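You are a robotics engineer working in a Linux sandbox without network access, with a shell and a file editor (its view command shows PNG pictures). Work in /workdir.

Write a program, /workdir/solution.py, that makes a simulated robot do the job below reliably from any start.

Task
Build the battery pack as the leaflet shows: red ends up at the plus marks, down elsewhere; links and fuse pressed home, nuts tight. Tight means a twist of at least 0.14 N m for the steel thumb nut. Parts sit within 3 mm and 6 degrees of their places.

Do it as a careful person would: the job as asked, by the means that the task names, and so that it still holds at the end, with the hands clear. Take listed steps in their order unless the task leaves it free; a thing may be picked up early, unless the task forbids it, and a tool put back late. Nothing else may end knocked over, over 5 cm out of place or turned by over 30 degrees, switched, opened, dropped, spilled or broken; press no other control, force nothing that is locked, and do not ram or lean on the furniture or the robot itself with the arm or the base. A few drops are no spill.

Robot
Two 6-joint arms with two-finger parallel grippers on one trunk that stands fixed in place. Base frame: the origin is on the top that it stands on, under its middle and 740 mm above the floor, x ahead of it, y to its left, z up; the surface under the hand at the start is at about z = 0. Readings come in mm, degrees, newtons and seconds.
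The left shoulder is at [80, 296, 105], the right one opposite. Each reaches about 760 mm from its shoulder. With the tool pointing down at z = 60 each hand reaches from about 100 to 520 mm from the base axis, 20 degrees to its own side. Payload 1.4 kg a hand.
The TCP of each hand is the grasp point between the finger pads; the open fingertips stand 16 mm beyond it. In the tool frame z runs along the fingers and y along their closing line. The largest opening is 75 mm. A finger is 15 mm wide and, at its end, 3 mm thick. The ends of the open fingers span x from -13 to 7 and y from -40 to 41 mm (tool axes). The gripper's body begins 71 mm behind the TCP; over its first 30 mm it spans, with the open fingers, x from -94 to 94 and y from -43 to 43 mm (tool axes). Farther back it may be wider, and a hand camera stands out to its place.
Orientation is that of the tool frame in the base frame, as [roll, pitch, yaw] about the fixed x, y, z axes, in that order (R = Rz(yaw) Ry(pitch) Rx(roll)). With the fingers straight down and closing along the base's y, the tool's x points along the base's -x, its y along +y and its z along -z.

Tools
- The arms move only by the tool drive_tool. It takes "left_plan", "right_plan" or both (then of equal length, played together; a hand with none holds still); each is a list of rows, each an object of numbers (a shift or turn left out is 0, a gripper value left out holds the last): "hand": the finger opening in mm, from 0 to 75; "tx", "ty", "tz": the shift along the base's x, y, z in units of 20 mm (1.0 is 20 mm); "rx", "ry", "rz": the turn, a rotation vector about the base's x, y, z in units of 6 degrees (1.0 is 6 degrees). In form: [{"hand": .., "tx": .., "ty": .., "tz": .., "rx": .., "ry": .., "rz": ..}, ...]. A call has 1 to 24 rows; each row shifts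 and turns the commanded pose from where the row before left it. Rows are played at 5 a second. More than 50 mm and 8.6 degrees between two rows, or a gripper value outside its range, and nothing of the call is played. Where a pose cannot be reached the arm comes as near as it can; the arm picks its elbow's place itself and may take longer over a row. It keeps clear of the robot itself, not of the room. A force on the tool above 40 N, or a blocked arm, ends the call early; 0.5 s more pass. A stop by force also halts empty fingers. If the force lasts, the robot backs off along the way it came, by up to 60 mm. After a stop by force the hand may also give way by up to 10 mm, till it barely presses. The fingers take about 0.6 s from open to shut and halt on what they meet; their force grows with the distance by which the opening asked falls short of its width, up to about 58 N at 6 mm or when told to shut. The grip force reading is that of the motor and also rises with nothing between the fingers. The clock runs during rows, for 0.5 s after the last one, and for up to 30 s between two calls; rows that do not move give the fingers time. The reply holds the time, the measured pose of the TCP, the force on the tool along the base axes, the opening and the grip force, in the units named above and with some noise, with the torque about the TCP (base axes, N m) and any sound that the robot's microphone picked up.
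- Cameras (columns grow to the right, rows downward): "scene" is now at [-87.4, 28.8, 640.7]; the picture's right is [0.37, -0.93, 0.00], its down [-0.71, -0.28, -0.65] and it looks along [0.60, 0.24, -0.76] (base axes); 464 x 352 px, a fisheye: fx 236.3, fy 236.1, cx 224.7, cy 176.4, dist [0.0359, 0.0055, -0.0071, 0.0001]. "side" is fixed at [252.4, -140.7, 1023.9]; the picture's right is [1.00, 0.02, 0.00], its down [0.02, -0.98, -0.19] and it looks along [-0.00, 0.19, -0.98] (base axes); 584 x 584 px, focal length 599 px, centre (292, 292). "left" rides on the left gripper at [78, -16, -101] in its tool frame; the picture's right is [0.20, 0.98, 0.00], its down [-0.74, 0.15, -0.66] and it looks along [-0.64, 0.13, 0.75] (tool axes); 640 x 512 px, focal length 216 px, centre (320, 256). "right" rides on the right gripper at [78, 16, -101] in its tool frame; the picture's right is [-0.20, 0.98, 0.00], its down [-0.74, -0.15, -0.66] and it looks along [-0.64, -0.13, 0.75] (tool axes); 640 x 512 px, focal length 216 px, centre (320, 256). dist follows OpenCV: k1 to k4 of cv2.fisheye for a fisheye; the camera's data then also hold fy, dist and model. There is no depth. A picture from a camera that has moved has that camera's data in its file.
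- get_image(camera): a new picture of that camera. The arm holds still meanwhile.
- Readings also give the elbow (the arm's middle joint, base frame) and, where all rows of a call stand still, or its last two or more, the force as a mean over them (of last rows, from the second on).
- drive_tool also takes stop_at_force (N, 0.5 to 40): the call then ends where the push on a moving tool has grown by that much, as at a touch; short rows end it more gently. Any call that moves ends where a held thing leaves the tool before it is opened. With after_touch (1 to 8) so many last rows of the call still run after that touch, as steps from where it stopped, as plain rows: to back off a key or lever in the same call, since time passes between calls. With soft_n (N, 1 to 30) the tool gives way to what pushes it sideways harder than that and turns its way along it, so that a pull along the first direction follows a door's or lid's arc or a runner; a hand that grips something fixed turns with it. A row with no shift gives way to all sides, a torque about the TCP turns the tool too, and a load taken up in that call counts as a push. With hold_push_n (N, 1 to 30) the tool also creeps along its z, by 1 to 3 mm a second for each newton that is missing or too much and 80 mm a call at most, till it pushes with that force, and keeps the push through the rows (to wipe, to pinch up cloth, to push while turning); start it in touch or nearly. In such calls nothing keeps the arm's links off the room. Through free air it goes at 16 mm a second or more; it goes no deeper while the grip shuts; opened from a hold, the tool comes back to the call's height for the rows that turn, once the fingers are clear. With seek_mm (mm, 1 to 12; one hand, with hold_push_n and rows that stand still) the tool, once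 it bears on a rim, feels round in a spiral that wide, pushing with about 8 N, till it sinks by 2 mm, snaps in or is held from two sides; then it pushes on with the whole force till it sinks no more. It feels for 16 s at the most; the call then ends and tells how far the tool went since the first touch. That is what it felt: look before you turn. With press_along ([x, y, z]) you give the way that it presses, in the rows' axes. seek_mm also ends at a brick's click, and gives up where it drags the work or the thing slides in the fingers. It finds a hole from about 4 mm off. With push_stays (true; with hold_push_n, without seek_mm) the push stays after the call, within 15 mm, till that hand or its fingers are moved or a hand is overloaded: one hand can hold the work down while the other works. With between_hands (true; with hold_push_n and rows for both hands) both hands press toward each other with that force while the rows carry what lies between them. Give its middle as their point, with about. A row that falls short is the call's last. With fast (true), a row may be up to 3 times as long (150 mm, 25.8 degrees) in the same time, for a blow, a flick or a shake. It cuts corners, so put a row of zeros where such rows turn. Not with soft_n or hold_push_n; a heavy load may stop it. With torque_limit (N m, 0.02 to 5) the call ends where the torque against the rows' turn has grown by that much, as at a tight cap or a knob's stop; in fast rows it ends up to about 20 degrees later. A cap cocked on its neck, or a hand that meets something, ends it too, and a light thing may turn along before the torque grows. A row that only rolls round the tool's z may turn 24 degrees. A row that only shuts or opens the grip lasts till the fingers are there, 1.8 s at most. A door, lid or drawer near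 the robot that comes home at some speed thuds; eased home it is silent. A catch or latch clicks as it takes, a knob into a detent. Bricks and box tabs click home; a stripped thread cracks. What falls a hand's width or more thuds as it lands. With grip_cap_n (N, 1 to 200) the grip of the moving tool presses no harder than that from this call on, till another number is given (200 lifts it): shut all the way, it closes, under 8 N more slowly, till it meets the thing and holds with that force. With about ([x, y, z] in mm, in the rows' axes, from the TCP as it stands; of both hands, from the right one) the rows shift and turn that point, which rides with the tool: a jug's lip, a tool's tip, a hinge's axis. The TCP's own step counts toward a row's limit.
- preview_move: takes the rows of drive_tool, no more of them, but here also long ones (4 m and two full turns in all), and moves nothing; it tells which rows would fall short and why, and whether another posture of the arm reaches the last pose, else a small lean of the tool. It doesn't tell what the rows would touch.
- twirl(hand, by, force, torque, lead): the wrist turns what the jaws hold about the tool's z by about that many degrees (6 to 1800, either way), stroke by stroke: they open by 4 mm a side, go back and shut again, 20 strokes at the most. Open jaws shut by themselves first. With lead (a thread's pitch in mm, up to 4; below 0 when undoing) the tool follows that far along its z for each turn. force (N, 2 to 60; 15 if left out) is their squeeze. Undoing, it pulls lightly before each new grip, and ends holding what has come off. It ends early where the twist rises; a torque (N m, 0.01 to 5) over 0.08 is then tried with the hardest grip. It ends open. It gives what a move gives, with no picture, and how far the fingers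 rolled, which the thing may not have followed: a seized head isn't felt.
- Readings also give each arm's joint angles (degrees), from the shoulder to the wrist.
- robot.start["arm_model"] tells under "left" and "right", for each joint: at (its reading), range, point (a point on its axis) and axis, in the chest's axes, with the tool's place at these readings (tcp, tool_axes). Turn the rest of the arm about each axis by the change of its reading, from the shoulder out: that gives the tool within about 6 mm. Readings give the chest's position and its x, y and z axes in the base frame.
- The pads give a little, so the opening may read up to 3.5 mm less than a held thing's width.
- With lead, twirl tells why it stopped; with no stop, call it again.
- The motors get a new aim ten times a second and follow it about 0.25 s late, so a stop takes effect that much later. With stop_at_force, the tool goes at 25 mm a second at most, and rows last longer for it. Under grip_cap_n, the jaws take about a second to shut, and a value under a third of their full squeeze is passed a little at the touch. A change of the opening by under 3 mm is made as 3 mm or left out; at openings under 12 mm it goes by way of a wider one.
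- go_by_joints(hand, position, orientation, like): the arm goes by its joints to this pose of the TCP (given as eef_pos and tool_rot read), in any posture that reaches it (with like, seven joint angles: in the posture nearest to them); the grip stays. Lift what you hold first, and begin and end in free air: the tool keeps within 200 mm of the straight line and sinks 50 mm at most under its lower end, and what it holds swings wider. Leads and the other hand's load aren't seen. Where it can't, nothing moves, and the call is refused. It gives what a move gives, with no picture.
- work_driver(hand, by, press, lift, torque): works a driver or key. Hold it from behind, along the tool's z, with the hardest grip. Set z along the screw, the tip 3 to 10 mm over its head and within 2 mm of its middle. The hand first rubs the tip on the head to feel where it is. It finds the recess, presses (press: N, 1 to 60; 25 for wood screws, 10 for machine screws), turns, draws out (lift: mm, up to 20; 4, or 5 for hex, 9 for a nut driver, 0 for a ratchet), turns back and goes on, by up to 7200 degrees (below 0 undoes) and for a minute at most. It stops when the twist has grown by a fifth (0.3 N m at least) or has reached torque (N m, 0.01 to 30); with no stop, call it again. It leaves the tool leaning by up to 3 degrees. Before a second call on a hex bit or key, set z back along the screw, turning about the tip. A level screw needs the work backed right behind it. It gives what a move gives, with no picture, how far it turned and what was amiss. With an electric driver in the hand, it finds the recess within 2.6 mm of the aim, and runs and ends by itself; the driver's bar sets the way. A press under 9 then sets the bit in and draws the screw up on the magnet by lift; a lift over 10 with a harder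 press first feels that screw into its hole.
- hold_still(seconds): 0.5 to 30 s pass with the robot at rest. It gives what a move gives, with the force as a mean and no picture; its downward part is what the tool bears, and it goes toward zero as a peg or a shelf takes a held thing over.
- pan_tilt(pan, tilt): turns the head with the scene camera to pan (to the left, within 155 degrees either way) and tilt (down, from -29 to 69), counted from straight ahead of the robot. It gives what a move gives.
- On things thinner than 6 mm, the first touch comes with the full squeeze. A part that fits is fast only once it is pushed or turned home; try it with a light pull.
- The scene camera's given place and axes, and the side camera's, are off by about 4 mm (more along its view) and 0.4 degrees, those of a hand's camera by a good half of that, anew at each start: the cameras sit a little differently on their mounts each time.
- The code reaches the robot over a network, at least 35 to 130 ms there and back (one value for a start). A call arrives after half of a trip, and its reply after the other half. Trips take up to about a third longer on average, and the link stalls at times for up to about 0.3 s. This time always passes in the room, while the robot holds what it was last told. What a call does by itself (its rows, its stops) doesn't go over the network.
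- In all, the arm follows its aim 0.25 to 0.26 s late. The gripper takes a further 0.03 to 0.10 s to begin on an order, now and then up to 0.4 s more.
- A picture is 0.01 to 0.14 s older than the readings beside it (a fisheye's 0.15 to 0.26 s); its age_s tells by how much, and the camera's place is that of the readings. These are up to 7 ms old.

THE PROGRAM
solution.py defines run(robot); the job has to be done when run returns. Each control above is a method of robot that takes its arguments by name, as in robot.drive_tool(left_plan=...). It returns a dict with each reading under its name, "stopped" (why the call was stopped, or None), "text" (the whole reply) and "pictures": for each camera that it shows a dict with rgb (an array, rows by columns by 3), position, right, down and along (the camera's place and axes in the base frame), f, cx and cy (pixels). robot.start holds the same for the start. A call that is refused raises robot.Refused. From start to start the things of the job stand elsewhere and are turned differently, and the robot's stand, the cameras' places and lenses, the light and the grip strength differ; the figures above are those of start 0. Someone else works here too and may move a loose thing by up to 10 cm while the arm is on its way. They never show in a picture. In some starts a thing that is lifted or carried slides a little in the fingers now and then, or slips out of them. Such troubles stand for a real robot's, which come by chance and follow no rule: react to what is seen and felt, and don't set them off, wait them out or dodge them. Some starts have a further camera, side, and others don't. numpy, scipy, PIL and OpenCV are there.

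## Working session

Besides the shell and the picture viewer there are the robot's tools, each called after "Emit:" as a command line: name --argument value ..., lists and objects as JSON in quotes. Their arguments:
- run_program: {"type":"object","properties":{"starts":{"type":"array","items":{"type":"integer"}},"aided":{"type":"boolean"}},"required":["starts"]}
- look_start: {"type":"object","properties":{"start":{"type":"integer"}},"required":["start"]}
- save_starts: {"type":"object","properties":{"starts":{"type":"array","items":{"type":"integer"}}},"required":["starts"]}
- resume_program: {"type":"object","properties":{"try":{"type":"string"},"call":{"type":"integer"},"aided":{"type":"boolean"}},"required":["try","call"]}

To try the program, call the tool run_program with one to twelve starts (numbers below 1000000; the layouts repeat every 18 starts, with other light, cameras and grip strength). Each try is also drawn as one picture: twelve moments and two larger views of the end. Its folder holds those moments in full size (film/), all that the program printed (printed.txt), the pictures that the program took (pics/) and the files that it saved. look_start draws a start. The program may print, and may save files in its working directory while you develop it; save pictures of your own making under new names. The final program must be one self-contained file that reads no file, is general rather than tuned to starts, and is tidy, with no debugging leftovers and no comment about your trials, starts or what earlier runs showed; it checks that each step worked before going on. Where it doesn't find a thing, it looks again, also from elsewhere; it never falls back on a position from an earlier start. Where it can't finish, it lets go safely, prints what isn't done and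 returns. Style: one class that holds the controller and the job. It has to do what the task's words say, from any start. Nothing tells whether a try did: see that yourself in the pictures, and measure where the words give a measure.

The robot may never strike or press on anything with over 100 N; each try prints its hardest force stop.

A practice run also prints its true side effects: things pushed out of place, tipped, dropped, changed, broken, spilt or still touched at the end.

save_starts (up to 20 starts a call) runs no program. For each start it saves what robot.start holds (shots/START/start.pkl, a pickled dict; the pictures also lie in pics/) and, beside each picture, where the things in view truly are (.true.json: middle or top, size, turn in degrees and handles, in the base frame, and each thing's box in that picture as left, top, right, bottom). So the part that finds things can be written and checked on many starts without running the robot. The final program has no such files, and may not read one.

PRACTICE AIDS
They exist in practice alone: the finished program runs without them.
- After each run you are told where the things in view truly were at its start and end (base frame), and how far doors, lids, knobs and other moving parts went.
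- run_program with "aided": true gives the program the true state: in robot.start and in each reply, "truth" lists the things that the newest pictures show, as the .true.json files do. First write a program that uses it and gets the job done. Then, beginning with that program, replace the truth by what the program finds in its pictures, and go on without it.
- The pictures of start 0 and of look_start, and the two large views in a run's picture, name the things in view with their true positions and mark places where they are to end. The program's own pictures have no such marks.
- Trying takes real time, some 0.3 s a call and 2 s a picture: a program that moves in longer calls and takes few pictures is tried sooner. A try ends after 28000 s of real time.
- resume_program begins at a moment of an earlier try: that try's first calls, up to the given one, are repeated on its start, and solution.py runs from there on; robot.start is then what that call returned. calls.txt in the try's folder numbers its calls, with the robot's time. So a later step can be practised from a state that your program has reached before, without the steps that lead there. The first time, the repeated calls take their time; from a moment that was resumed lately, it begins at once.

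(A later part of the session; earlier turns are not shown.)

```bash
cd /workdir; ls; cat src/a_geom.py; cat src/b_model.py
```

```text
G.pkl
__pycache__
dev.py
ex.py
kin.py
pics
reg.pkl
runs
shots
solution.py
src
start0
t1.py
t2.py
t3.py
t4.py
t5.py
util.py
v
"""Builds the battery pack of the leaflet with two arms and their hand cameras.

Lengths are in mm and angles in degrees; a pose is a 4 x 4 matrix. The "world" frame has
its origin on the table under the middle of the pack's base, with y along the pack.
"""
import itertools
from types import SimpleNamespace

import cv2
import numpy as np
from scipy.spatial.transform import Rotation

HANDS = ("left", "right")
OTHER = {"left": "right", "right": "left"}
UP = np.array([0.0, 0.0, 1.0])


# ---------------------------------------------------------------- poses

def turn(vector):
    """Rotation matrix of a rotation vector in degrees."""
    return cv2.Rodrigues(np.radians(np.asarray(vector, float)))[0]


def angles(rotation):
    """Rotation vector, in degrees, of a rotation matrix."""
    return Rotation.from_matrix(rotation).as_rotvec(degrees=True)


def pose(at=(0, 0, 0), rotation=np.eye(3)):
    result = np.eye(4)
    result[:3, :3], result[:3, 3] = rotation, at
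    return result


def spin(x=0.0, y=0.0, z=0.0):
    return pose(rotation=turn([x, y, z]))


def shift(x=0.0, y=0.0, z=0.0):
    return pose((x, y, z))


def inverse(frame):
    return pose(-frame[:3, :3].T @ frame[:3, 3], frame[:3, :3].T)


def apply(frame, points):
    return np.asarray(points, float) @ frame[:3, :3].T + frame[:3, 3]


def unit(vectors):
    vectors = np.asarray(vectors, float)
    return vectors / np.maximum(np.linalg.norm(vectors, axis=-1, keepdims=True), 1e-9)


def axes(z, x):
    """Rotation with this z axis and an x axis as near to x as can be."""
    z = unit(z)
    x = unit(np.asarray(x, float) - z * np.dot(x, z))
    return np.column_stack([x, np.cross(z, x), z])


def twist(frame):
    """Shift and rotation vector of a pose, as six numbers."""
    return np.concatenate([frame[:3, 3], angles(frame[:3, :3])])


def untwist(six):
    return pose(six[:3], turn(six[3:]))


def apart(first, second):
    """Distance and angle between two poses."""
    step = twist(inverse(first) @ second)
    return np.linalg.norm(step[:3]), np.linalg.norm(step[3:])


def between(first, second, share):
    rotation = turn(share * angles(second[:3, :3] @ first[:3, :3].T)) @ first[:3, :3]
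    return pose(first[:3, 3] + share * (second[:3, 3] - first[:3, 3]), rotation)


def moved(frame, step):
    """The pose shifted by a step given in the outer frame."""
    return pose(frame[:3, 3] + step, frame[:3, :3])


DOWN = spin(y=180)


# ---------------------------------------------------------------- arm kinematics

UPPER_ARM, FOREARM, FOREARM_BEND, WRIST = 264.0, 252.2, 13.76, 73.9
WRIST_TO_TCP = np.array([43.6, 0.0, 167.0])
ARM_FOOT = {"left": np.array([60.0, 300.0, 105.0]), "right": np.array([60.0, -300.0, 105.0])}
MIRROR = {"left": -1, "right": 1}
JOINT_LOW = np.array([-148.0, -88, 2, -88, 2, -118])
JOINT_HIGH = np.array([173.0, 118, 175, 88, 178, 118])


def about(axis, degrees):
    """Rotation matrices about one coordinate axis, for an array of angles."""
    c, s = np.cos(np.radians(degrees)), np.sin(np.radians(degrees))
    result = np.zeros(np.shape(degrees) + (3, 3))
    i, j = (axis + 1) % 3, (axis + 2) % 3
    result[..., axis, axis] = 1
    result[..., i, i], result[..., j, j], result[..., j, i], result[..., i, j] = c, c, s, -s
    return result


def chain(hand, q):
    """Tool pose, joint centres and joint axes for joint angles q (..., 6)."""
    q, side = np.asarray(q, float), MIRROR[hand]
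    swing = about(2, side * q[..., 0])
    shoulder = ARM_FOOT[hand] + 20 * swing[..., 0]
    elbow = shoulder + UPPER_ARM * (swing @ about(1, q[..., 1]))[..., 2]
    fore = swing @ about(1, q[..., 1] + q[..., 2] - FOREARM_BEND)
    knuckle = elbow + FOREARM * fore[..., 2]
    pitched = swing @ about(1, q[..., 1] + q[..., 2] + q[..., 3])
    wrist = knuckle + WRIST * pitched[..., 2]
    rotation = pitched @ about(0, side * (q[..., 4] - 90)) @ about(2, side * q[..., 5])
    tool = np.zeros(q.shape[:-1] + (4, 4))
    tool[..., :3, :3], tool[..., :3, 3], tool[..., 3, 3] = rotation, wrist + rotation @ WRIST_TO_TCP, 1
    centres = np.stack([0 * wrist + ARM_FOOT[hand], shoulder, elbow, knuckle, wrist, wrist], -2)
    lines = np.stack([side * swing[..., 2], swing[..., 1], swing[..., 1], swing[..., 1],
                      side * pitched[..., 0], side * rotation[..., 2]], -2)
    return tool, centres, lines


def joints_for(hand, tool):
    """Joint angles (..., 6) for tool poses, elbow up; NaN where the arm is too short."""
    side, rotation = MIRROR[hand], tool[..., :3, :3]
    wrist = tool[..., :3, 3] - rotation @ WRIST_TO_TCP - ARM_FOOT[hand]
    swing = np.degrees(np.arctan2(wrist[..., 1], wrist[..., 0]))
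    local = about(2, -swing) @ rotation
    lean = -np.degrees(np.arcsin(np.clip(local[..., 1, 2], -1, 1)))
    pitch = np.degrees(np.arctan2(local[..., 0, 2], local[..., 2, 2])) % 360
    rest = about(0, -lean) @ about(1, -pitch) @ local
    roll = np.degrees(np.arctan2(rest[..., 1, 0], rest[..., 0, 0]))
    out = np.hypot(wrist[..., 0], wrist[..., 1]) - 20 - WRIST * np.sin(np.radians(pitch))
    rise = wrist[..., 2] - WRIST * np.cos(np.radians(pitch))
    cosine = (out ** 2 + rise ** 2 - UPPER_ARM ** 2 - FOREARM ** 2) / (2 * UPPER_ARM * FOREARM)
    bend = np.arccos(np.where(np.abs(cosine) <= 1, cosine, np.nan))
    lift = np.degrees(np.arctan2(out, rise)
                      - np.arctan2(FOREARM * np.sin(bend), UPPER_ARM + FOREARM * np.cos(bend)))
    elbow = np.degrees(bend) + FOREARM_BEND
    return np.stack([side * swing, lift, elbow, pitch - lift - elbow, 90 + side * lean, side * roll], -1)


# ---------------------------------------------------------------- shapes of things

PAINT = {"mat": (50, 85, 122), "plate": (125, 128, 126), "black": (26, 24, 24), "pit": (10, 9, 9),
         "shade": (52, 54, 50), "white": (215, 208, 195), "mark": (205, 200, 200), "rail": (180, 174, 165),
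         "red": (185, 32, 26), "cell": (50, 135, 175), "orange": (205, 95, 28), "green": (12, 85, 42),
         "yellow": (195, 165, 20), "fuse": (22, 88, 195), "steel": (150, 147, 140), "fins": (85, 82, 84),
         "hand": (30, 29, 28), "paper": (205, 198, 185)}
PAINTS = list(PAINT)
PALETTE = np.array([PAINT[name] for name in PAINTS], float)


def box(x, y, z, paint, corner=0.0, edges=True):
    """A block; each of x, y, z is a range, or one number for a range about zero."""
    spans = np.array([(-s, s) if np.isscalar(s) else s for s in (x, y, z)], float)
    return SimpleNamespace(low=spans[:, 0], high=spans[:, 1], round=False, paint=paint,
                           corner=corner, edges=edges)


def rod(x, y, radius, z, paint, edges=True):
    solid = box((x - radius, x + radius), (y - radius, y + radius), z, paint, edges=edges)
    solid.round = True
    return solid


def spot(x, y, radius, z, paint):
    """A round mark or hole on a top face."""
    return rod(x, y, radius, (z, z + 0.02), paint)


def patch(x, y, z, paint):
    """A square mark or slot on a top face."""
    return box(x, y, (z, z + 0.02), paint)


def outline(solid, step):
    """Points on the edges of a solid and the edges' directions there."""
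    low, high = solid.low, solid.high
    flat = high[2] - low[2] < 0.1
    points, along = [], []
    if solid.round:
        radius = (high[0] - low[0]) / 2
        a = np.linspace(0, 2 * np.pi, max(12, int(2 * np.pi * radius / step)), endpoint=False)
        for z in (high[2],) if flat else (low[2], high[2]):
            points.append(np.c_[low[0] + radius * (1 + np.cos(a)), low[1] + radius * (1 + np.sin(a)), 0 * a + z])
            along.append(np.c_[-np.sin(a), np.cos(a), 0 * a])
        return np.vstack(points), np.vstack(along)
    for axis in range(2 if flat or solid.corner > 1 else 3):
        trim = solid.corner + 0.8
        length = high[axis] - low[axis] - 2 * trim
        if length < 0:
            continue
        count = int(length / max(step, length / 45)) + 1
        i, j = (axis + 1) % 3, (axis + 2) % 3
        for u, v in itertools.product((low[i], high[i]), (low[j], high[j])):
            line = np.zeros((count, 3))
            line[:, axis], line[:, i], line[:, j] = low[axis] + trim + length * (np.arange(count) + 0.5) / count, u, v
            if not flat or line[0, 2] == high[2]:
                points.append(line)
                along.append(np.tile(np.eye(3)[axis], (count, 1)))
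    return np.vstack(points + [np.zeros((0, 3))]), np.vstack(along + [np.zeros((0, 3))])


def shape(solids, step=2.0):
    """Solids packed into arrays, with the points of their edges."""
    low, high = np.array([s.low for s in solids]), np.array([s.high for s in solids])
    drawn = [(k, *outline(s, step)) for k, s in enumerate(solids) if s.edges]
    drawn.append((0, np.zeros((0, 3)), np.zeros((0, 3))))
    return SimpleNamespace(
        solids=solids, low=low, high=high, step=step, round=np.array([s.round for s in solids]),
        paint=np.array([PAINTS.index(s.paint) for s in solids]), bulky=high[:, 2] - low[:, 2] > 0.1,
        least=low.min(0), most=high.max(0), owner=np.concatenate([np.full(len(p), k) for k, p, _ in drawn]),
        points=np.vstack([p for _, p, _ in drawn]), along=np.vstack([a for _, _, a in drawn]))


def distance_to(form, points):
    """Signed distance from points, in the shape's frame, to the shape."""
    low, high, is_round = form.low[form.bulky], form.high[form.bulky], form.round[form.bulky]
    offset = np.abs(points[:, None] - (low + high) / 2)
    gap = offset - (high - low) / 2
    if is_round.any():
        gap[:, is_round, 0] = np.hypot(offset[:, is_round, 0], offset[:, is_round, 1]) - (high - low)[is_round, 0] / 2
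        gap[:, is_round, 1] = -1e3
    outside = np.maximum(gap, 0)
    return (np.sqrt(np.einsum("ijk,ijk->ij", outside, outside)) + np.minimum(gap.max(2), 0)).min(1)


def trace(bodies, origin, rays):
    """First hit of each ray among (shape, pose) bodies: its range, paint and body."""
    reach, paint, which = np.full(len(rays), 1e5), np.zeros(len(rays), int), np.full(len(rays), -1)
    for number, (form, frame) in enumerate(bodies):
        start = (origin - frame[:3, 3]) @ frame[:3, :3]
        way = rays @ frame[:3, :3] + 1e-12
        a, b = (form.least - start) / way, (form.most - start) / way
        enter, leave = np.minimum(a, b).max(1), np.maximum(a, b).min(1)
        near = np.flatnonzero((enter <= leave) & (leave > 0) & (enter < reach))
        if not len(near):
            continue
        way = way[near]
        spans = []
        for axis in range(3):
            a = (form.low[:, axis] - start[axis]) / way[:, axis, None]
            b = (form.high[:, axis] - start[axis]) / way[:, axis, None]
            spans.append((np.minimum(a, b), np.maximum(a, b)))
        enter, leave = np.maximum(spans[0][0], spans[1][0]), np.minimum(spans[0][1], spans[1][1])
        if form.round.any():
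            low, high = form.low[form.round, :2], form.high[form.round, :2]
            centre, flat = (low + high) / 2 - start[:2], (way[:, :2] ** 2).sum(1)[:, None]
            middle = way[:, :2] @ centre.T / flat
            half = middle ** 2 - ((centre ** 2).sum(1) - (high - low)[:, 0] ** 2 / 4) / flat
            half = np.where(half > 0, np.sqrt(np.abs(half)), -1.0)
            enter[:, form.round], leave[:, form.round] = middle - half, middle + half
        enter, leave = np.maximum(enter, spans[2][0]), np.minimum(leave, spans[2][1])
        enter[(enter > leave) | (enter < 1)] = 1e6
        first = enter.argmin(1)
        hit = enter[np.arange(len(near)), first]
        closer = hit < reach[near]
        near = near[closer]
        reach[near], paint[near], which[near] = hit[closer], form.paint[first[closer]], number
    return reach, paint, which


#MODEL
```

```bash
cd /workdir; cat src/c_vision.py; cat src/model0.py; cat dev.py; cat util.py
```

```text
# ---------------------------------------------------------------- pictures

GAMMA = 2.2


def make_view(picture, frame):
    """A picture with its camera; the frame has x to the right, y down and z along the view."""
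    return SimpleNamespace(image=picture["rgb"].astype(np.float32), frame=frame, gain=np.ones(3),
                           f=picture["f"], centre=np.array([picture["cx"], picture["cy"]]) - 0.5,
                           bend=picture.get("dist") if picture.get("model") == "fisheye" else None, own=[])


def camera_frame(picture):
    return pose(picture["position"], axes(picture["along"], picture["right"]))


def fisheye_radius(view, angle):
    return angle * (1 + sum(k * angle ** (2 * i + 2) for i, k in enumerate(view.bend)))


def pixels(view, points):
    """Pixel places of world points; far outside the picture for what lies behind."""
    local = (points - view.frame[:3, 3]) @ view.frame[:3, :3]
    if view.bend is None:
        scale = 1 / np.maximum(local[..., 2], 1e-3)
    else:
        off = np.maximum(np.hypot(local[..., 0], local[..., 1]), 1e-6)
        scale = fisheye_radius(view, np.arctan2(off, local[..., 2])) / off
    return view.centre + view.f * local[..., :2] * scale[..., None]


def rays_of(view, places):
    flat = (np.asarray(places, float) - view.centre) / view.f
    if view.bend is not None:
        radius = np.maximum(np.linalg.norm(flat, axis=-1, keepdims=True), 1e-6)
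        angle = radius
        for _ in range(5):
            angle = angle * radius / fisheye_radius(view, angle)
        flat = flat * np.tan(np.minimum(angle, 1.5)) / radius
    return unit(np.concatenate([flat, np.ones_like(flat[..., :1])], -1)) @ view.frame[:3, :3].T


def on_level(view, places, height):
    """World points at this height that the pixels show."""
    rays, eye = rays_of(view, places), view.frame[:3, 3]
    return eye + rays * ((height - eye[2]) / np.minimum(rays[..., 2], -1e-3))[..., None]


def in_picture(view, places, border=3):
    size = np.array(view.image.shape[1::-1])
    return ((places > border) & (places < size - 1 - border)).all(-1)


def sample(image, places):
    places = np.clip(places, -10, 2000).astype(np.float32)
    rows = places.reshape(-1, places.shape[-2], 2)
    found = cv2.remap(image, rows[..., 0], rows[..., 1], cv2.INTER_LINEAR, borderMode=cv2.BORDER_REPLICATE)
    return found.reshape(places.shape[:-1] + image.shape[2:])


def body_edges(form, frame, eye):
    """Edge points of a body in the world, with the outlines of its rods as seen from the eye."""
    points, along, owner = [form.points], [form.along], [form.owner]
    local = apply(inverse(frame), eye)
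    for k in np.flatnonzero(form.round & form.bulky):
        low, high = form.low[k], form.high[k]
        centre, radius = (low + high)[:2] / 2, (high[0] - low[0]) / 2
        away = local[:2] - centre
        if not form.solids[k].edges or np.hypot(*away) < 1.2 * radius or high[2] - low[2] < 3:
            continue
        z = np.linspace(low[2] + 1, high[2] - 1, int((high[2] - low[2]) / form.step) + 1)
        for side in (-1, 1):
            a = np.arctan2(away[1], away[0]) + side * np.arccos(radius / np.hypot(*away))
            points.append(np.c_[np.tile(centre + radius * np.array([np.cos(a), np.sin(a)]), (len(z), 1)), z])
            along.append(np.tile(UP, (len(z), 1)))
            owner.append(np.full(len(z), k))
    return apply(frame, np.vstack(points)), np.vstack(along) @ frame[:3, :3].T, np.concatenate(owner)


def seen_edges(view, bodies, others):
    """The edges of the bodies that the view should show, with the paints on both sides."""
    eye = view.frame[:3, 3]
    found = [body_edges(form, frame, eye) for form, frame in bodies]
    points, along, solid = (np.concatenate(column) for column in zip(*found))
    body = np.concatenate([np.full(len(f[0]), k) for k, f in enumerate(found)])
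    at = pixels(view, points)
    run = pixels(view, points + 0.2 * along) - at
    length = np.linalg.norm(run, axis=1) * 5 * np.linalg.norm(points - eye, axis=1) / view.f
    keep = in_picture(view, at, 5) & (length > 0.15)
    points, along, at, run, body, solid = (x[keep] for x in (points, along, at, run, body, solid))
    normal = unit(run[:, ::-1] * (1, -1))
    everything = list(bodies) + list(others) + view.own
    steps = np.array([0.0, -1.0, 1.0, -2.5, 2.5])
    reach, paint, which = (x.reshape(5, -1) for x in trace(
        everything, eye, rays_of(view, at + steps[:, None, None] * normal).reshape(-1, 3)))
    depth = np.linalg.norm(points - eye, axis=1)
    hand = which >= len(bodies) + len(others)
    keep = (reach[0] > depth - 0.6) & (paint[1] != paint[2]) & ~(hand & (reach < depth + 3)).any(0)
    keep &= (reach[1:3] > depth - 12).all(0) & (which[1:3] == body).any(0)
    keep &= np.linalg.norm(PALETTE[paint[2]] - PALETTE[paint[1]], axis=1) > 30
    clean = (paint[1] == paint[3]) & (paint[2] == paint[4])
    return SimpleNamespace(points=points[keep], normal=normal[keep], before=paint[1][keep], after=paint[2][keep],
                           clean=clean[keep], body=body[keep], solid=solid[keep], along=along[keep])


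def edge_strength(image, view, edges, at, gap):
    """How like the expected change of paint the picture is across these places: 0 to 1."""
    before, after = (sample(image, at + s * gap * edges.normal) / view.gain for s in (-1, 1))
    want = PALETTE[edges.after] - PALETTE[edges.before]
    change = after - before
    share = (change * want).sum(-1) / (want ** 2).sum(-1)
    agreement = share * np.linalg.norm(want, axis=-1) / (np.linalg.norm(change, axis=-1) + 4)
    return np.clip(2 * share, 0, 1) * np.clip(agreement, 0, 1) ** 2


def measure_edges(view, edges, at, span):
    """Offsets in pixels from these places to the edges in the picture, and their weights."""
    steps = np.arange(-span - 1.5, span + 1.6, 0.5)
    line = at[:, None] + steps[:, None] * edges.normal[:, None]
    beside = 0.7 * edges.normal[:, None, ::-1] * (1, -1)
    colours = (sample(view.image, line + beside) + sample(view.image, line - beside)) / (2 * view.gain)
    want = PALETTE[edges.after] - PALETTE[edges.before]
    size = np.linalg.norm(want, axis=1)[:, None]
    level = np.einsum("nkc,nc->nk", colours, want) / size ** 2
    slope = (level[:, 4:] + level[:, 3:-1] - level[:, 1:-3] - level[:, :-4]) / 2
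    wide = level[:, 6:] - level[:, :-6]
    agreement = wide * size / (np.linalg.norm(colours[:, 6:] - colours[:, :-6], axis=2) + 4)
    likeness = np.clip(agreement, 0, 1) ** 2
    inner = slope[:, 1:-1]
    peak = (inner >= slope[:, :-2]) & (inner > slope[:, 2:])
    nearness = np.exp(-0.5 * (steps[3:-3] / (0.8 * span)) ** 2)
    merit = peak * np.sqrt(np.clip(inner, 0, 0.8)) * likeness * nearness
    best, row = merit.argmax(1), np.arange(len(at))
    weight = (merit[row, best] > 0) * np.clip(4 * inner[row, best] - 0.3, 0, 1) * likeness[row, best]
    # The lens blurs light, not picture values: the edge itself is placed in linear light.
    window = colours[row[:, None], np.clip(best[:, None] + np.arange(-1, 8), 0, len(steps) - 1)]
    light = (np.maximum(window, 0) / 100) ** GAMMA
    rise = np.diff(np.einsum("nkc,nc->nk", light, light[:, -2] - light[:, 1]), axis=1)
    rise = np.maximum(rise - 0.3 * rise.max(1, keepdims=True), 0) + 1e-9
    offset = steps[3:-3][best] + rise @ np.arange(-1.75, 2, 0.5) / rise.sum(1)
    return offset, weight * np.clip(size[:, 0] / 90, 0.3, 1) * np.where(edges.clean, 1, 0.3)


def balance(view, edges):
    """Sets the picture's colour gain from the plate beside its edges."""
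    at = pixels(view, edges.points)
    found = [sample(view.image, at[side == PAINTS.index("plate")] + 4 * s * edges.normal[side == PAINTS.index("plate")])
             for s, side in ((-1, edges.before), (1, edges.after)) if (side == PAINTS.index("plate")).sum() > 15]
    if found:
        view.gain = np.maximum(np.percentile(np.vstack(found), 60, axis=0) / PAINT["plate"], 0.2)


def edge_slopes(view, edges, points, frame):
    """How far each edge moves across itself, in pixels, per mm and degree that the frame moves."""
    at = pixels(view, points)
    push = np.stack([((pixels(view, points + 0.1 * frame[:3, k]) - at) * edges.normal).sum(1) * 10
                     for k in range(3)], 1)
    return at, np.hstack([push, np.radians(np.cross(apply(inverse(frame), points), push))])


def align(views, bodies, others, frame, spread, spans):
    """Moves a frame that carries the bodies until their edges lie on those in the views.

    The spread gives the doubt in the frame's six freedoms, in its own axes. The result holds
    the new frame, its covariance and the share of the expected edges that was found.
    """
    prior = np.diag(1 / np.square(spread, dtype=float)) if np.ndim(spread) == 1 else np.linalg.inv(spread)
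    now, known, score, count = frame, prior, 0.0, 0
    for span in spans:
        carry = now @ inverse(frame)
        placed = [(form, carry @ place) for form, place in bodies]
        rows = []
        for view in views:
            edges = seen_edges(view, placed, others)
            if len(edges.points):
                at, slopes = edge_slopes(view, edges, edges.points, now)
                rows.append((slopes, *measure_edges(view, edges, at, span), np.where(edges.clean, 1, 0.3)))
        if not rows:
            break
        slopes, offset, weight, due = (np.concatenate(column) for column in zip(*rows))
        drift, step = twist(inverse(frame) @ now), np.zeros(6)
        for scale in np.geomspace(0.7 * span, max(0.45, 0.15 * span), 6):
            left = offset - slopes @ step
            trust = weight / (1 + (left / scale) ** 2) ** 2 / (1.5 * scale) ** 2
            known = prior + (slopes.T * trust) @ slopes
            step = np.linalg.solve(known, slopes.T @ (trust * offset) - prior @ drift)
        now = now @ untwist(step)
        good = np.clip(4 * weight, 0, 1) * np.exp(-0.5 * ((offset - slopes @ step) / 0.8) ** 2)
        score, count = (good * due).sum() / due.sum(), due.sum()
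    return SimpleNamespace(frame=now, cover=np.linalg.inv(known), score=score, count=count)


def best_shift(view, bodies, others, frame, steps, blur):
    """The frame moved by the one of these twists that best lays the bodies' edges on the picture."""
    edges = seen_edges(view, bodies, others)
    if len(edges.points) < 5:
        return frame
    few = np.linspace(0, len(edges.points) - 1, min(350, len(edges.points))).astype(int)
    edges = SimpleNamespace(**{name: value[few] for name, value in vars(edges).items()})
    local = apply(inverse(frame), edges.points)
    turns = Rotation.from_rotvec(steps[:, 3:], degrees=True).as_matrix()
    at = pixels(view, apply(frame, np.einsum("hij,nj->hni", turns, local) + steps[:, None, :3]))
    strength = edge_strength(cv2.GaussianBlur(view.image, (0, 0), 0.5 * blur), view, edges, at, blur)
    return frame @ untwist(steps[strength.mean(1).argmax()])


def grid(*ranges):
    """All twists with each freedom in (-limit, limit); a range is (limit, count) or 0."""
    return np.array(list(itertools.product(*[np.linspace(-r[0], r[0], r[1]) if r else [0.0] for r in ranges])))
G=dict(px0=-133,px1=107,py=270,bx=43,by=85,bz=28,hx=18,hy=14,hr=9.4,mx=35,mr=6,rx0=43.3,rx1=51,ry=51,rz=18,sx=26,sy0=85.3,sy1=93.5,
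 kx0=-103,kx1=83,ky0=162,ky1=248,kz=20,kr=9.7,khx=-79,khy=183,lx=-85,ly=-130,lp=38,lhx=11,lhy=7,lz=18,fx=2,fy=-233,fhx=6.5,fhy=13.5,fz=18,
 sty=72,stz0=70,stz1=112,wz=26,wr=9.3,wsr=3.3,wsx=4.7,wsy=2.5,wx=-92,ox=80,pz0=0,pz1=10,wz0=18,oz0=18,whx=30,why=82,ohx=20,ohy=82,whox=18,lz0=10,kz0=10,oz=20,osr=3.3)
def build(g):
    g=SimpleNamespace(**g); S={}
    S['table']=shape([box((-600,420),(-1200,700),(-30,0),'mat',edges=False)])
    S['plate']=shape([box((g.px0,g.px1),g.py,(g.pz0,g.pz1),'plate',6)],5)
    seats=[(sx*g.hx,k*g.hy,(sx>0)==(k in (1,-3))) for sx in (-1,1) for k in (-3,-1,1,3)]
    S['base']=shape([box(g.bx,g.by,(10,g.bz),'black',5)]+[spot(x,y,g.hr,g.bz,'pit') for x,y,_ in seats]+[spot(np.sign(x)*g.mx,y,g.mr,g.bz,'red' if p else 'mark') for x,y,p in seats]
       +[box(sorted((s*g.rx0,s*g.rx1)),g.ry,(10,g.rz),'rail',1) for s in (-1,1)]+[box(g.sx,sorted((s*g.sy0,s*g.sy1)),(10,g.rz),'rail',1) for s in (-1,1)],3)
    S['studs']=shape([r for s in (-1,1) for r in (rod(0,s*g.sty,5,(g.bz,g.stz0),'steel',False),rod(0,s*g.sty,3,(g.stz0,g.stz1),'steel',False))])
    S['rack']=shape([box((g.kx0,g.kx1),(g.ky0,g.ky1),(10,g.kz),'black',4)],4)
    S['sockets']=shape([box((g.lx-g.lhx,g.lx+g.lhx),(g.ly-k*g.lp-g.lhy,g.ly-k*g.lp+g.lhy),(10,g.lz),'black',1) for k in range(4)]+[box((g.fx-g.fhx,g.fx+g.fhx),(g.fy-g.fhy,g.fy+g.fhy),(10,g.fz),'black',1)],2.5)
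    B=[(s,np.eye(4)) for s in S.values()]
    B.append((shape([box(g.whx,g.why,(g.wz0,g.wz),'white',3)]+[spot(np.sign(x)*g.whox,y,g.wr,g.wz,'shade') for x,y,_ in seats]+[spot(0,s*g.sty,g.wsr,g.wz,'shade') for s in (-1,1)]+[patch(g.wsx,(k*g.hy-g.wsy,k*g.hy+g.wsy),g.wz,'shade') for k in (-3,-1,1,3)],3),shift(-92)))
    B.append((shape([box(g.ohx,g.ohy,(g.oz0,g.oz),'green',1),box((-13,13),15,(20,32),'fins',edges=False),box((-4,14),(41,51),(20,30),'yellow',edges=False)],3),shift(80)))
    return B
def gripper(width):
    sol=[box((-94,8),45,(-100,-64),'hand',edges=False),rod(-44,0,31,(-200,-100),'hand',False)]
    for z in np.arange(-64,16,8.):
        t=np.interp(z,[-64,-55,-30,-5,16],[23,23,15,6.5,3]); b=np.interp(z,[-58,-50,-36,-18,-5,6,16],[-94,-75,-52,-34,-22,-13,-5])
        for s in (-1,1): sol.append(box((b,8),sorted((s*width/2,s*(width/2+t))),(z,z+8),'hand',edges=False))
    return shape(sol)
from util import *
import util
for f in ('a_geom','b_model','c_vision','model0'): exec(open(f'/workdir/src/{f}.py').read())
def rd(st,h): return pose(*toolpose(st,h))
def q6(st,h): return np.array(st[h+'_joint angles'])[[0,1,3,4,5,6]]
def draw(view,bodies,others=(),k=2):
    im=up((view.image/view.gain).clip(0,255).astype(np.uint8),k); e=seen_edges(view,bodies,others); at=pixels(view,e.points)
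    if len(at):
      off,w=measure_edges(view,e,at,2)
      for p,o,ww in zip(at,off,w): cv2.circle(im,tuple(np.round(((p+.5)*k-.5)*16).astype(int)),10,(0,255,0) if ww>.1 and abs(o)<.8 else (255,0,255),-1,cv2.LINE_AA,4)
    return im
import numpy as np, cv2, pickle, json, glob, os
from PIL import Image
def load(n): return pickle.load(open(f'/workdir/shots/{n}/start.pkl','rb'))
def truth(n):
    out={}
    for f in glob.glob(f'/workdir/shots/{n}/pics/*.true.json'):
        for t in json.load(open(f))['things']:
            out[(t['name'],tuple(t['centre']))]=t
    return list(out.values())
def save(name,rgb): Image.fromarray(np.ascontiguousarray(rgb).astype(np.uint8)).save('/workdir/v/'+name+'.png')
def up(rgb,k): return cv2.resize(rgb,None,fx=k,fy=k,interpolation=cv2.INTER_CUBIC)
def mosaic(ims,cols):
    h=max(i.shape[0] for i in ims); w=max(i.shape[1] for i in ims)
    rows=(len(ims)+cols-1)//cols
    M=np.zeros((rows*h,cols*w,3),np.uint8)
    for k,i in enumerate(ims):
        if i.ndim==2: i=np.dstack([i]*3)
        M[k//cols*h:k//cols*h+i.shape[0],k%cols*w:k%cols*w+i.shape[1]]=i
    return M
def ray(p,uv):
    u,v=uv; x=(u-p['cx'])/p['f']; y=(v-p['cy'])/p.get('fy',p['f'])
    if p.get('model')=='fisheye':
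        td=np.hypot(x,y); t=td; k=p['dist']
        for _ in range(10): t=td/(1+k[0]*t**2+k[1]*t**4+k[2]*t**6+k[3]*t**8)
        s=np.tan(t)/td; x*=s; y*=s
    d=np.array(p['right'])*x+np.array(p['down'])*y+np.array(p['along']); return np.array(p['position']),d/np.linalg.norm(d)
def tri(*obs):
    A=np.zeros((3,3)); b=np.zeros(3)
    for p,uv in obs:
        o,d=ray(p,uv); M=np.eye(3)-np.outer(d,d); A+=M; b+=M@o
    return np.linalg.solve(A,b)
def onz(p,uv,z):
    o,d=ray(p,uv); return o+d*(z-o[2])/d[2]
def pics(run):
    d=glob.glob(f'/workdir/runs/{run}*')[0]
    return [l for l in pickle.load(open(d+'/log.pkl','rb')) if l[0]=='pic']
def rgb(l): return l[2]['pictures'][l[1]]['rgb']
def project(p,X):
    X=np.asarray(X,float)-p['position']; x=X@p['right']; y=X@p['down']; z=X@p['along']
    if p.get('model')=='fisheye':
        r=np.hypot(x,y); t=np.arctan2(r,z); k=p['dist']; s=t*(1+k[0]*t**2+k[1]*t**4+k[2]*t**6+k[3]*t**8)/np.maximum(r,1e-9)
    else: s=1/np.maximum(z,1e-3)
    return np.stack([p['cx']+p['f']*x*s,p['cy']+p.get('fy',p['f'])*y*s],-1)
def origin(n):
    t=[t for t in truth(n) if 'holder' in t['name']][0]['centre']; return np.array([t[0]+92,t[1],0.])
def top(p,O,z,xr,yr,k,grid=20):
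    xs=np.arange(xr[1],xr[0],-1/k); ys=np.arange(yr[1],yr[0],-1/k)
    G=np.stack(np.broadcast_arrays(xs[:,None],ys[None,:],z),-1)+O
    uv=project(p,G).astype(np.float32)-0.5
    im=cv2.remap(p['rgb'],uv[...,0],uv[...,1],cv2.INTER_CUBIC)
    return ticks(im,xr,yr,k,grid) if grid else im
def ticks(im,xr,yr,k,grid):
    im=np.ascontiguousarray(im).astype(np.uint8)
    for x in range(-600,600,grid):
        for y in range(-600,600,grid): cv2.circle(im,(int((yr[1]-y)*k),int((xr[1]-x)*k)),1,(0,255,255),-1)
        cv2.putText(im,str(x),(0,int((xr[1]-x)*k)+4),0,.4,(255,255,0),1); cv2.putText(im,str(x),(int((yr[1]-x)*k)-10,10),0,.4,(255,255,0),1)
    return im
from scipy.spatial.transform import Rotation as Rot
def toolpose(st,h): return np.array(st[h+'_eef_pos']),Rot.from_euler('xyz',st[h+'_tool_rot'],degrees=True).as_matrix()
def plane(p,O,U,V,ur,vr,k,grid=10,gamma=.6):
    us=np.arange(ur[0],ur[1],1/k); vs=np.arange(vr[0],vr[1],1/k)
    G=O+us[None,:,None]*U+vs[:,None,None]*V
    uv=project(p,G).astype(np.float32)-0.5
    im=cv2.remap(p['rgb'],uv[...,0],uv[...,1],cv2.INTER_CUBIC); im=(255*(im/255.)**gamma).astype(np.uint8)
    for x in range(-600,600,grid):
        for y in range(-600,600,grid): cv2.circle(im,(int((x-ur[0])*k),int((y-vr[0])*k)),1,(0,255,255),-1)
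        if x%(2*grid)==0: cv2.putText(im,str(x),(0,int((x-vr[0])*k)+4),0,.4,(255,0,0),1); cv2.putText(im,str(x),(int((x-ur[0])*k)-10,10),0,.4,(255,0,0),1)
    return im
```

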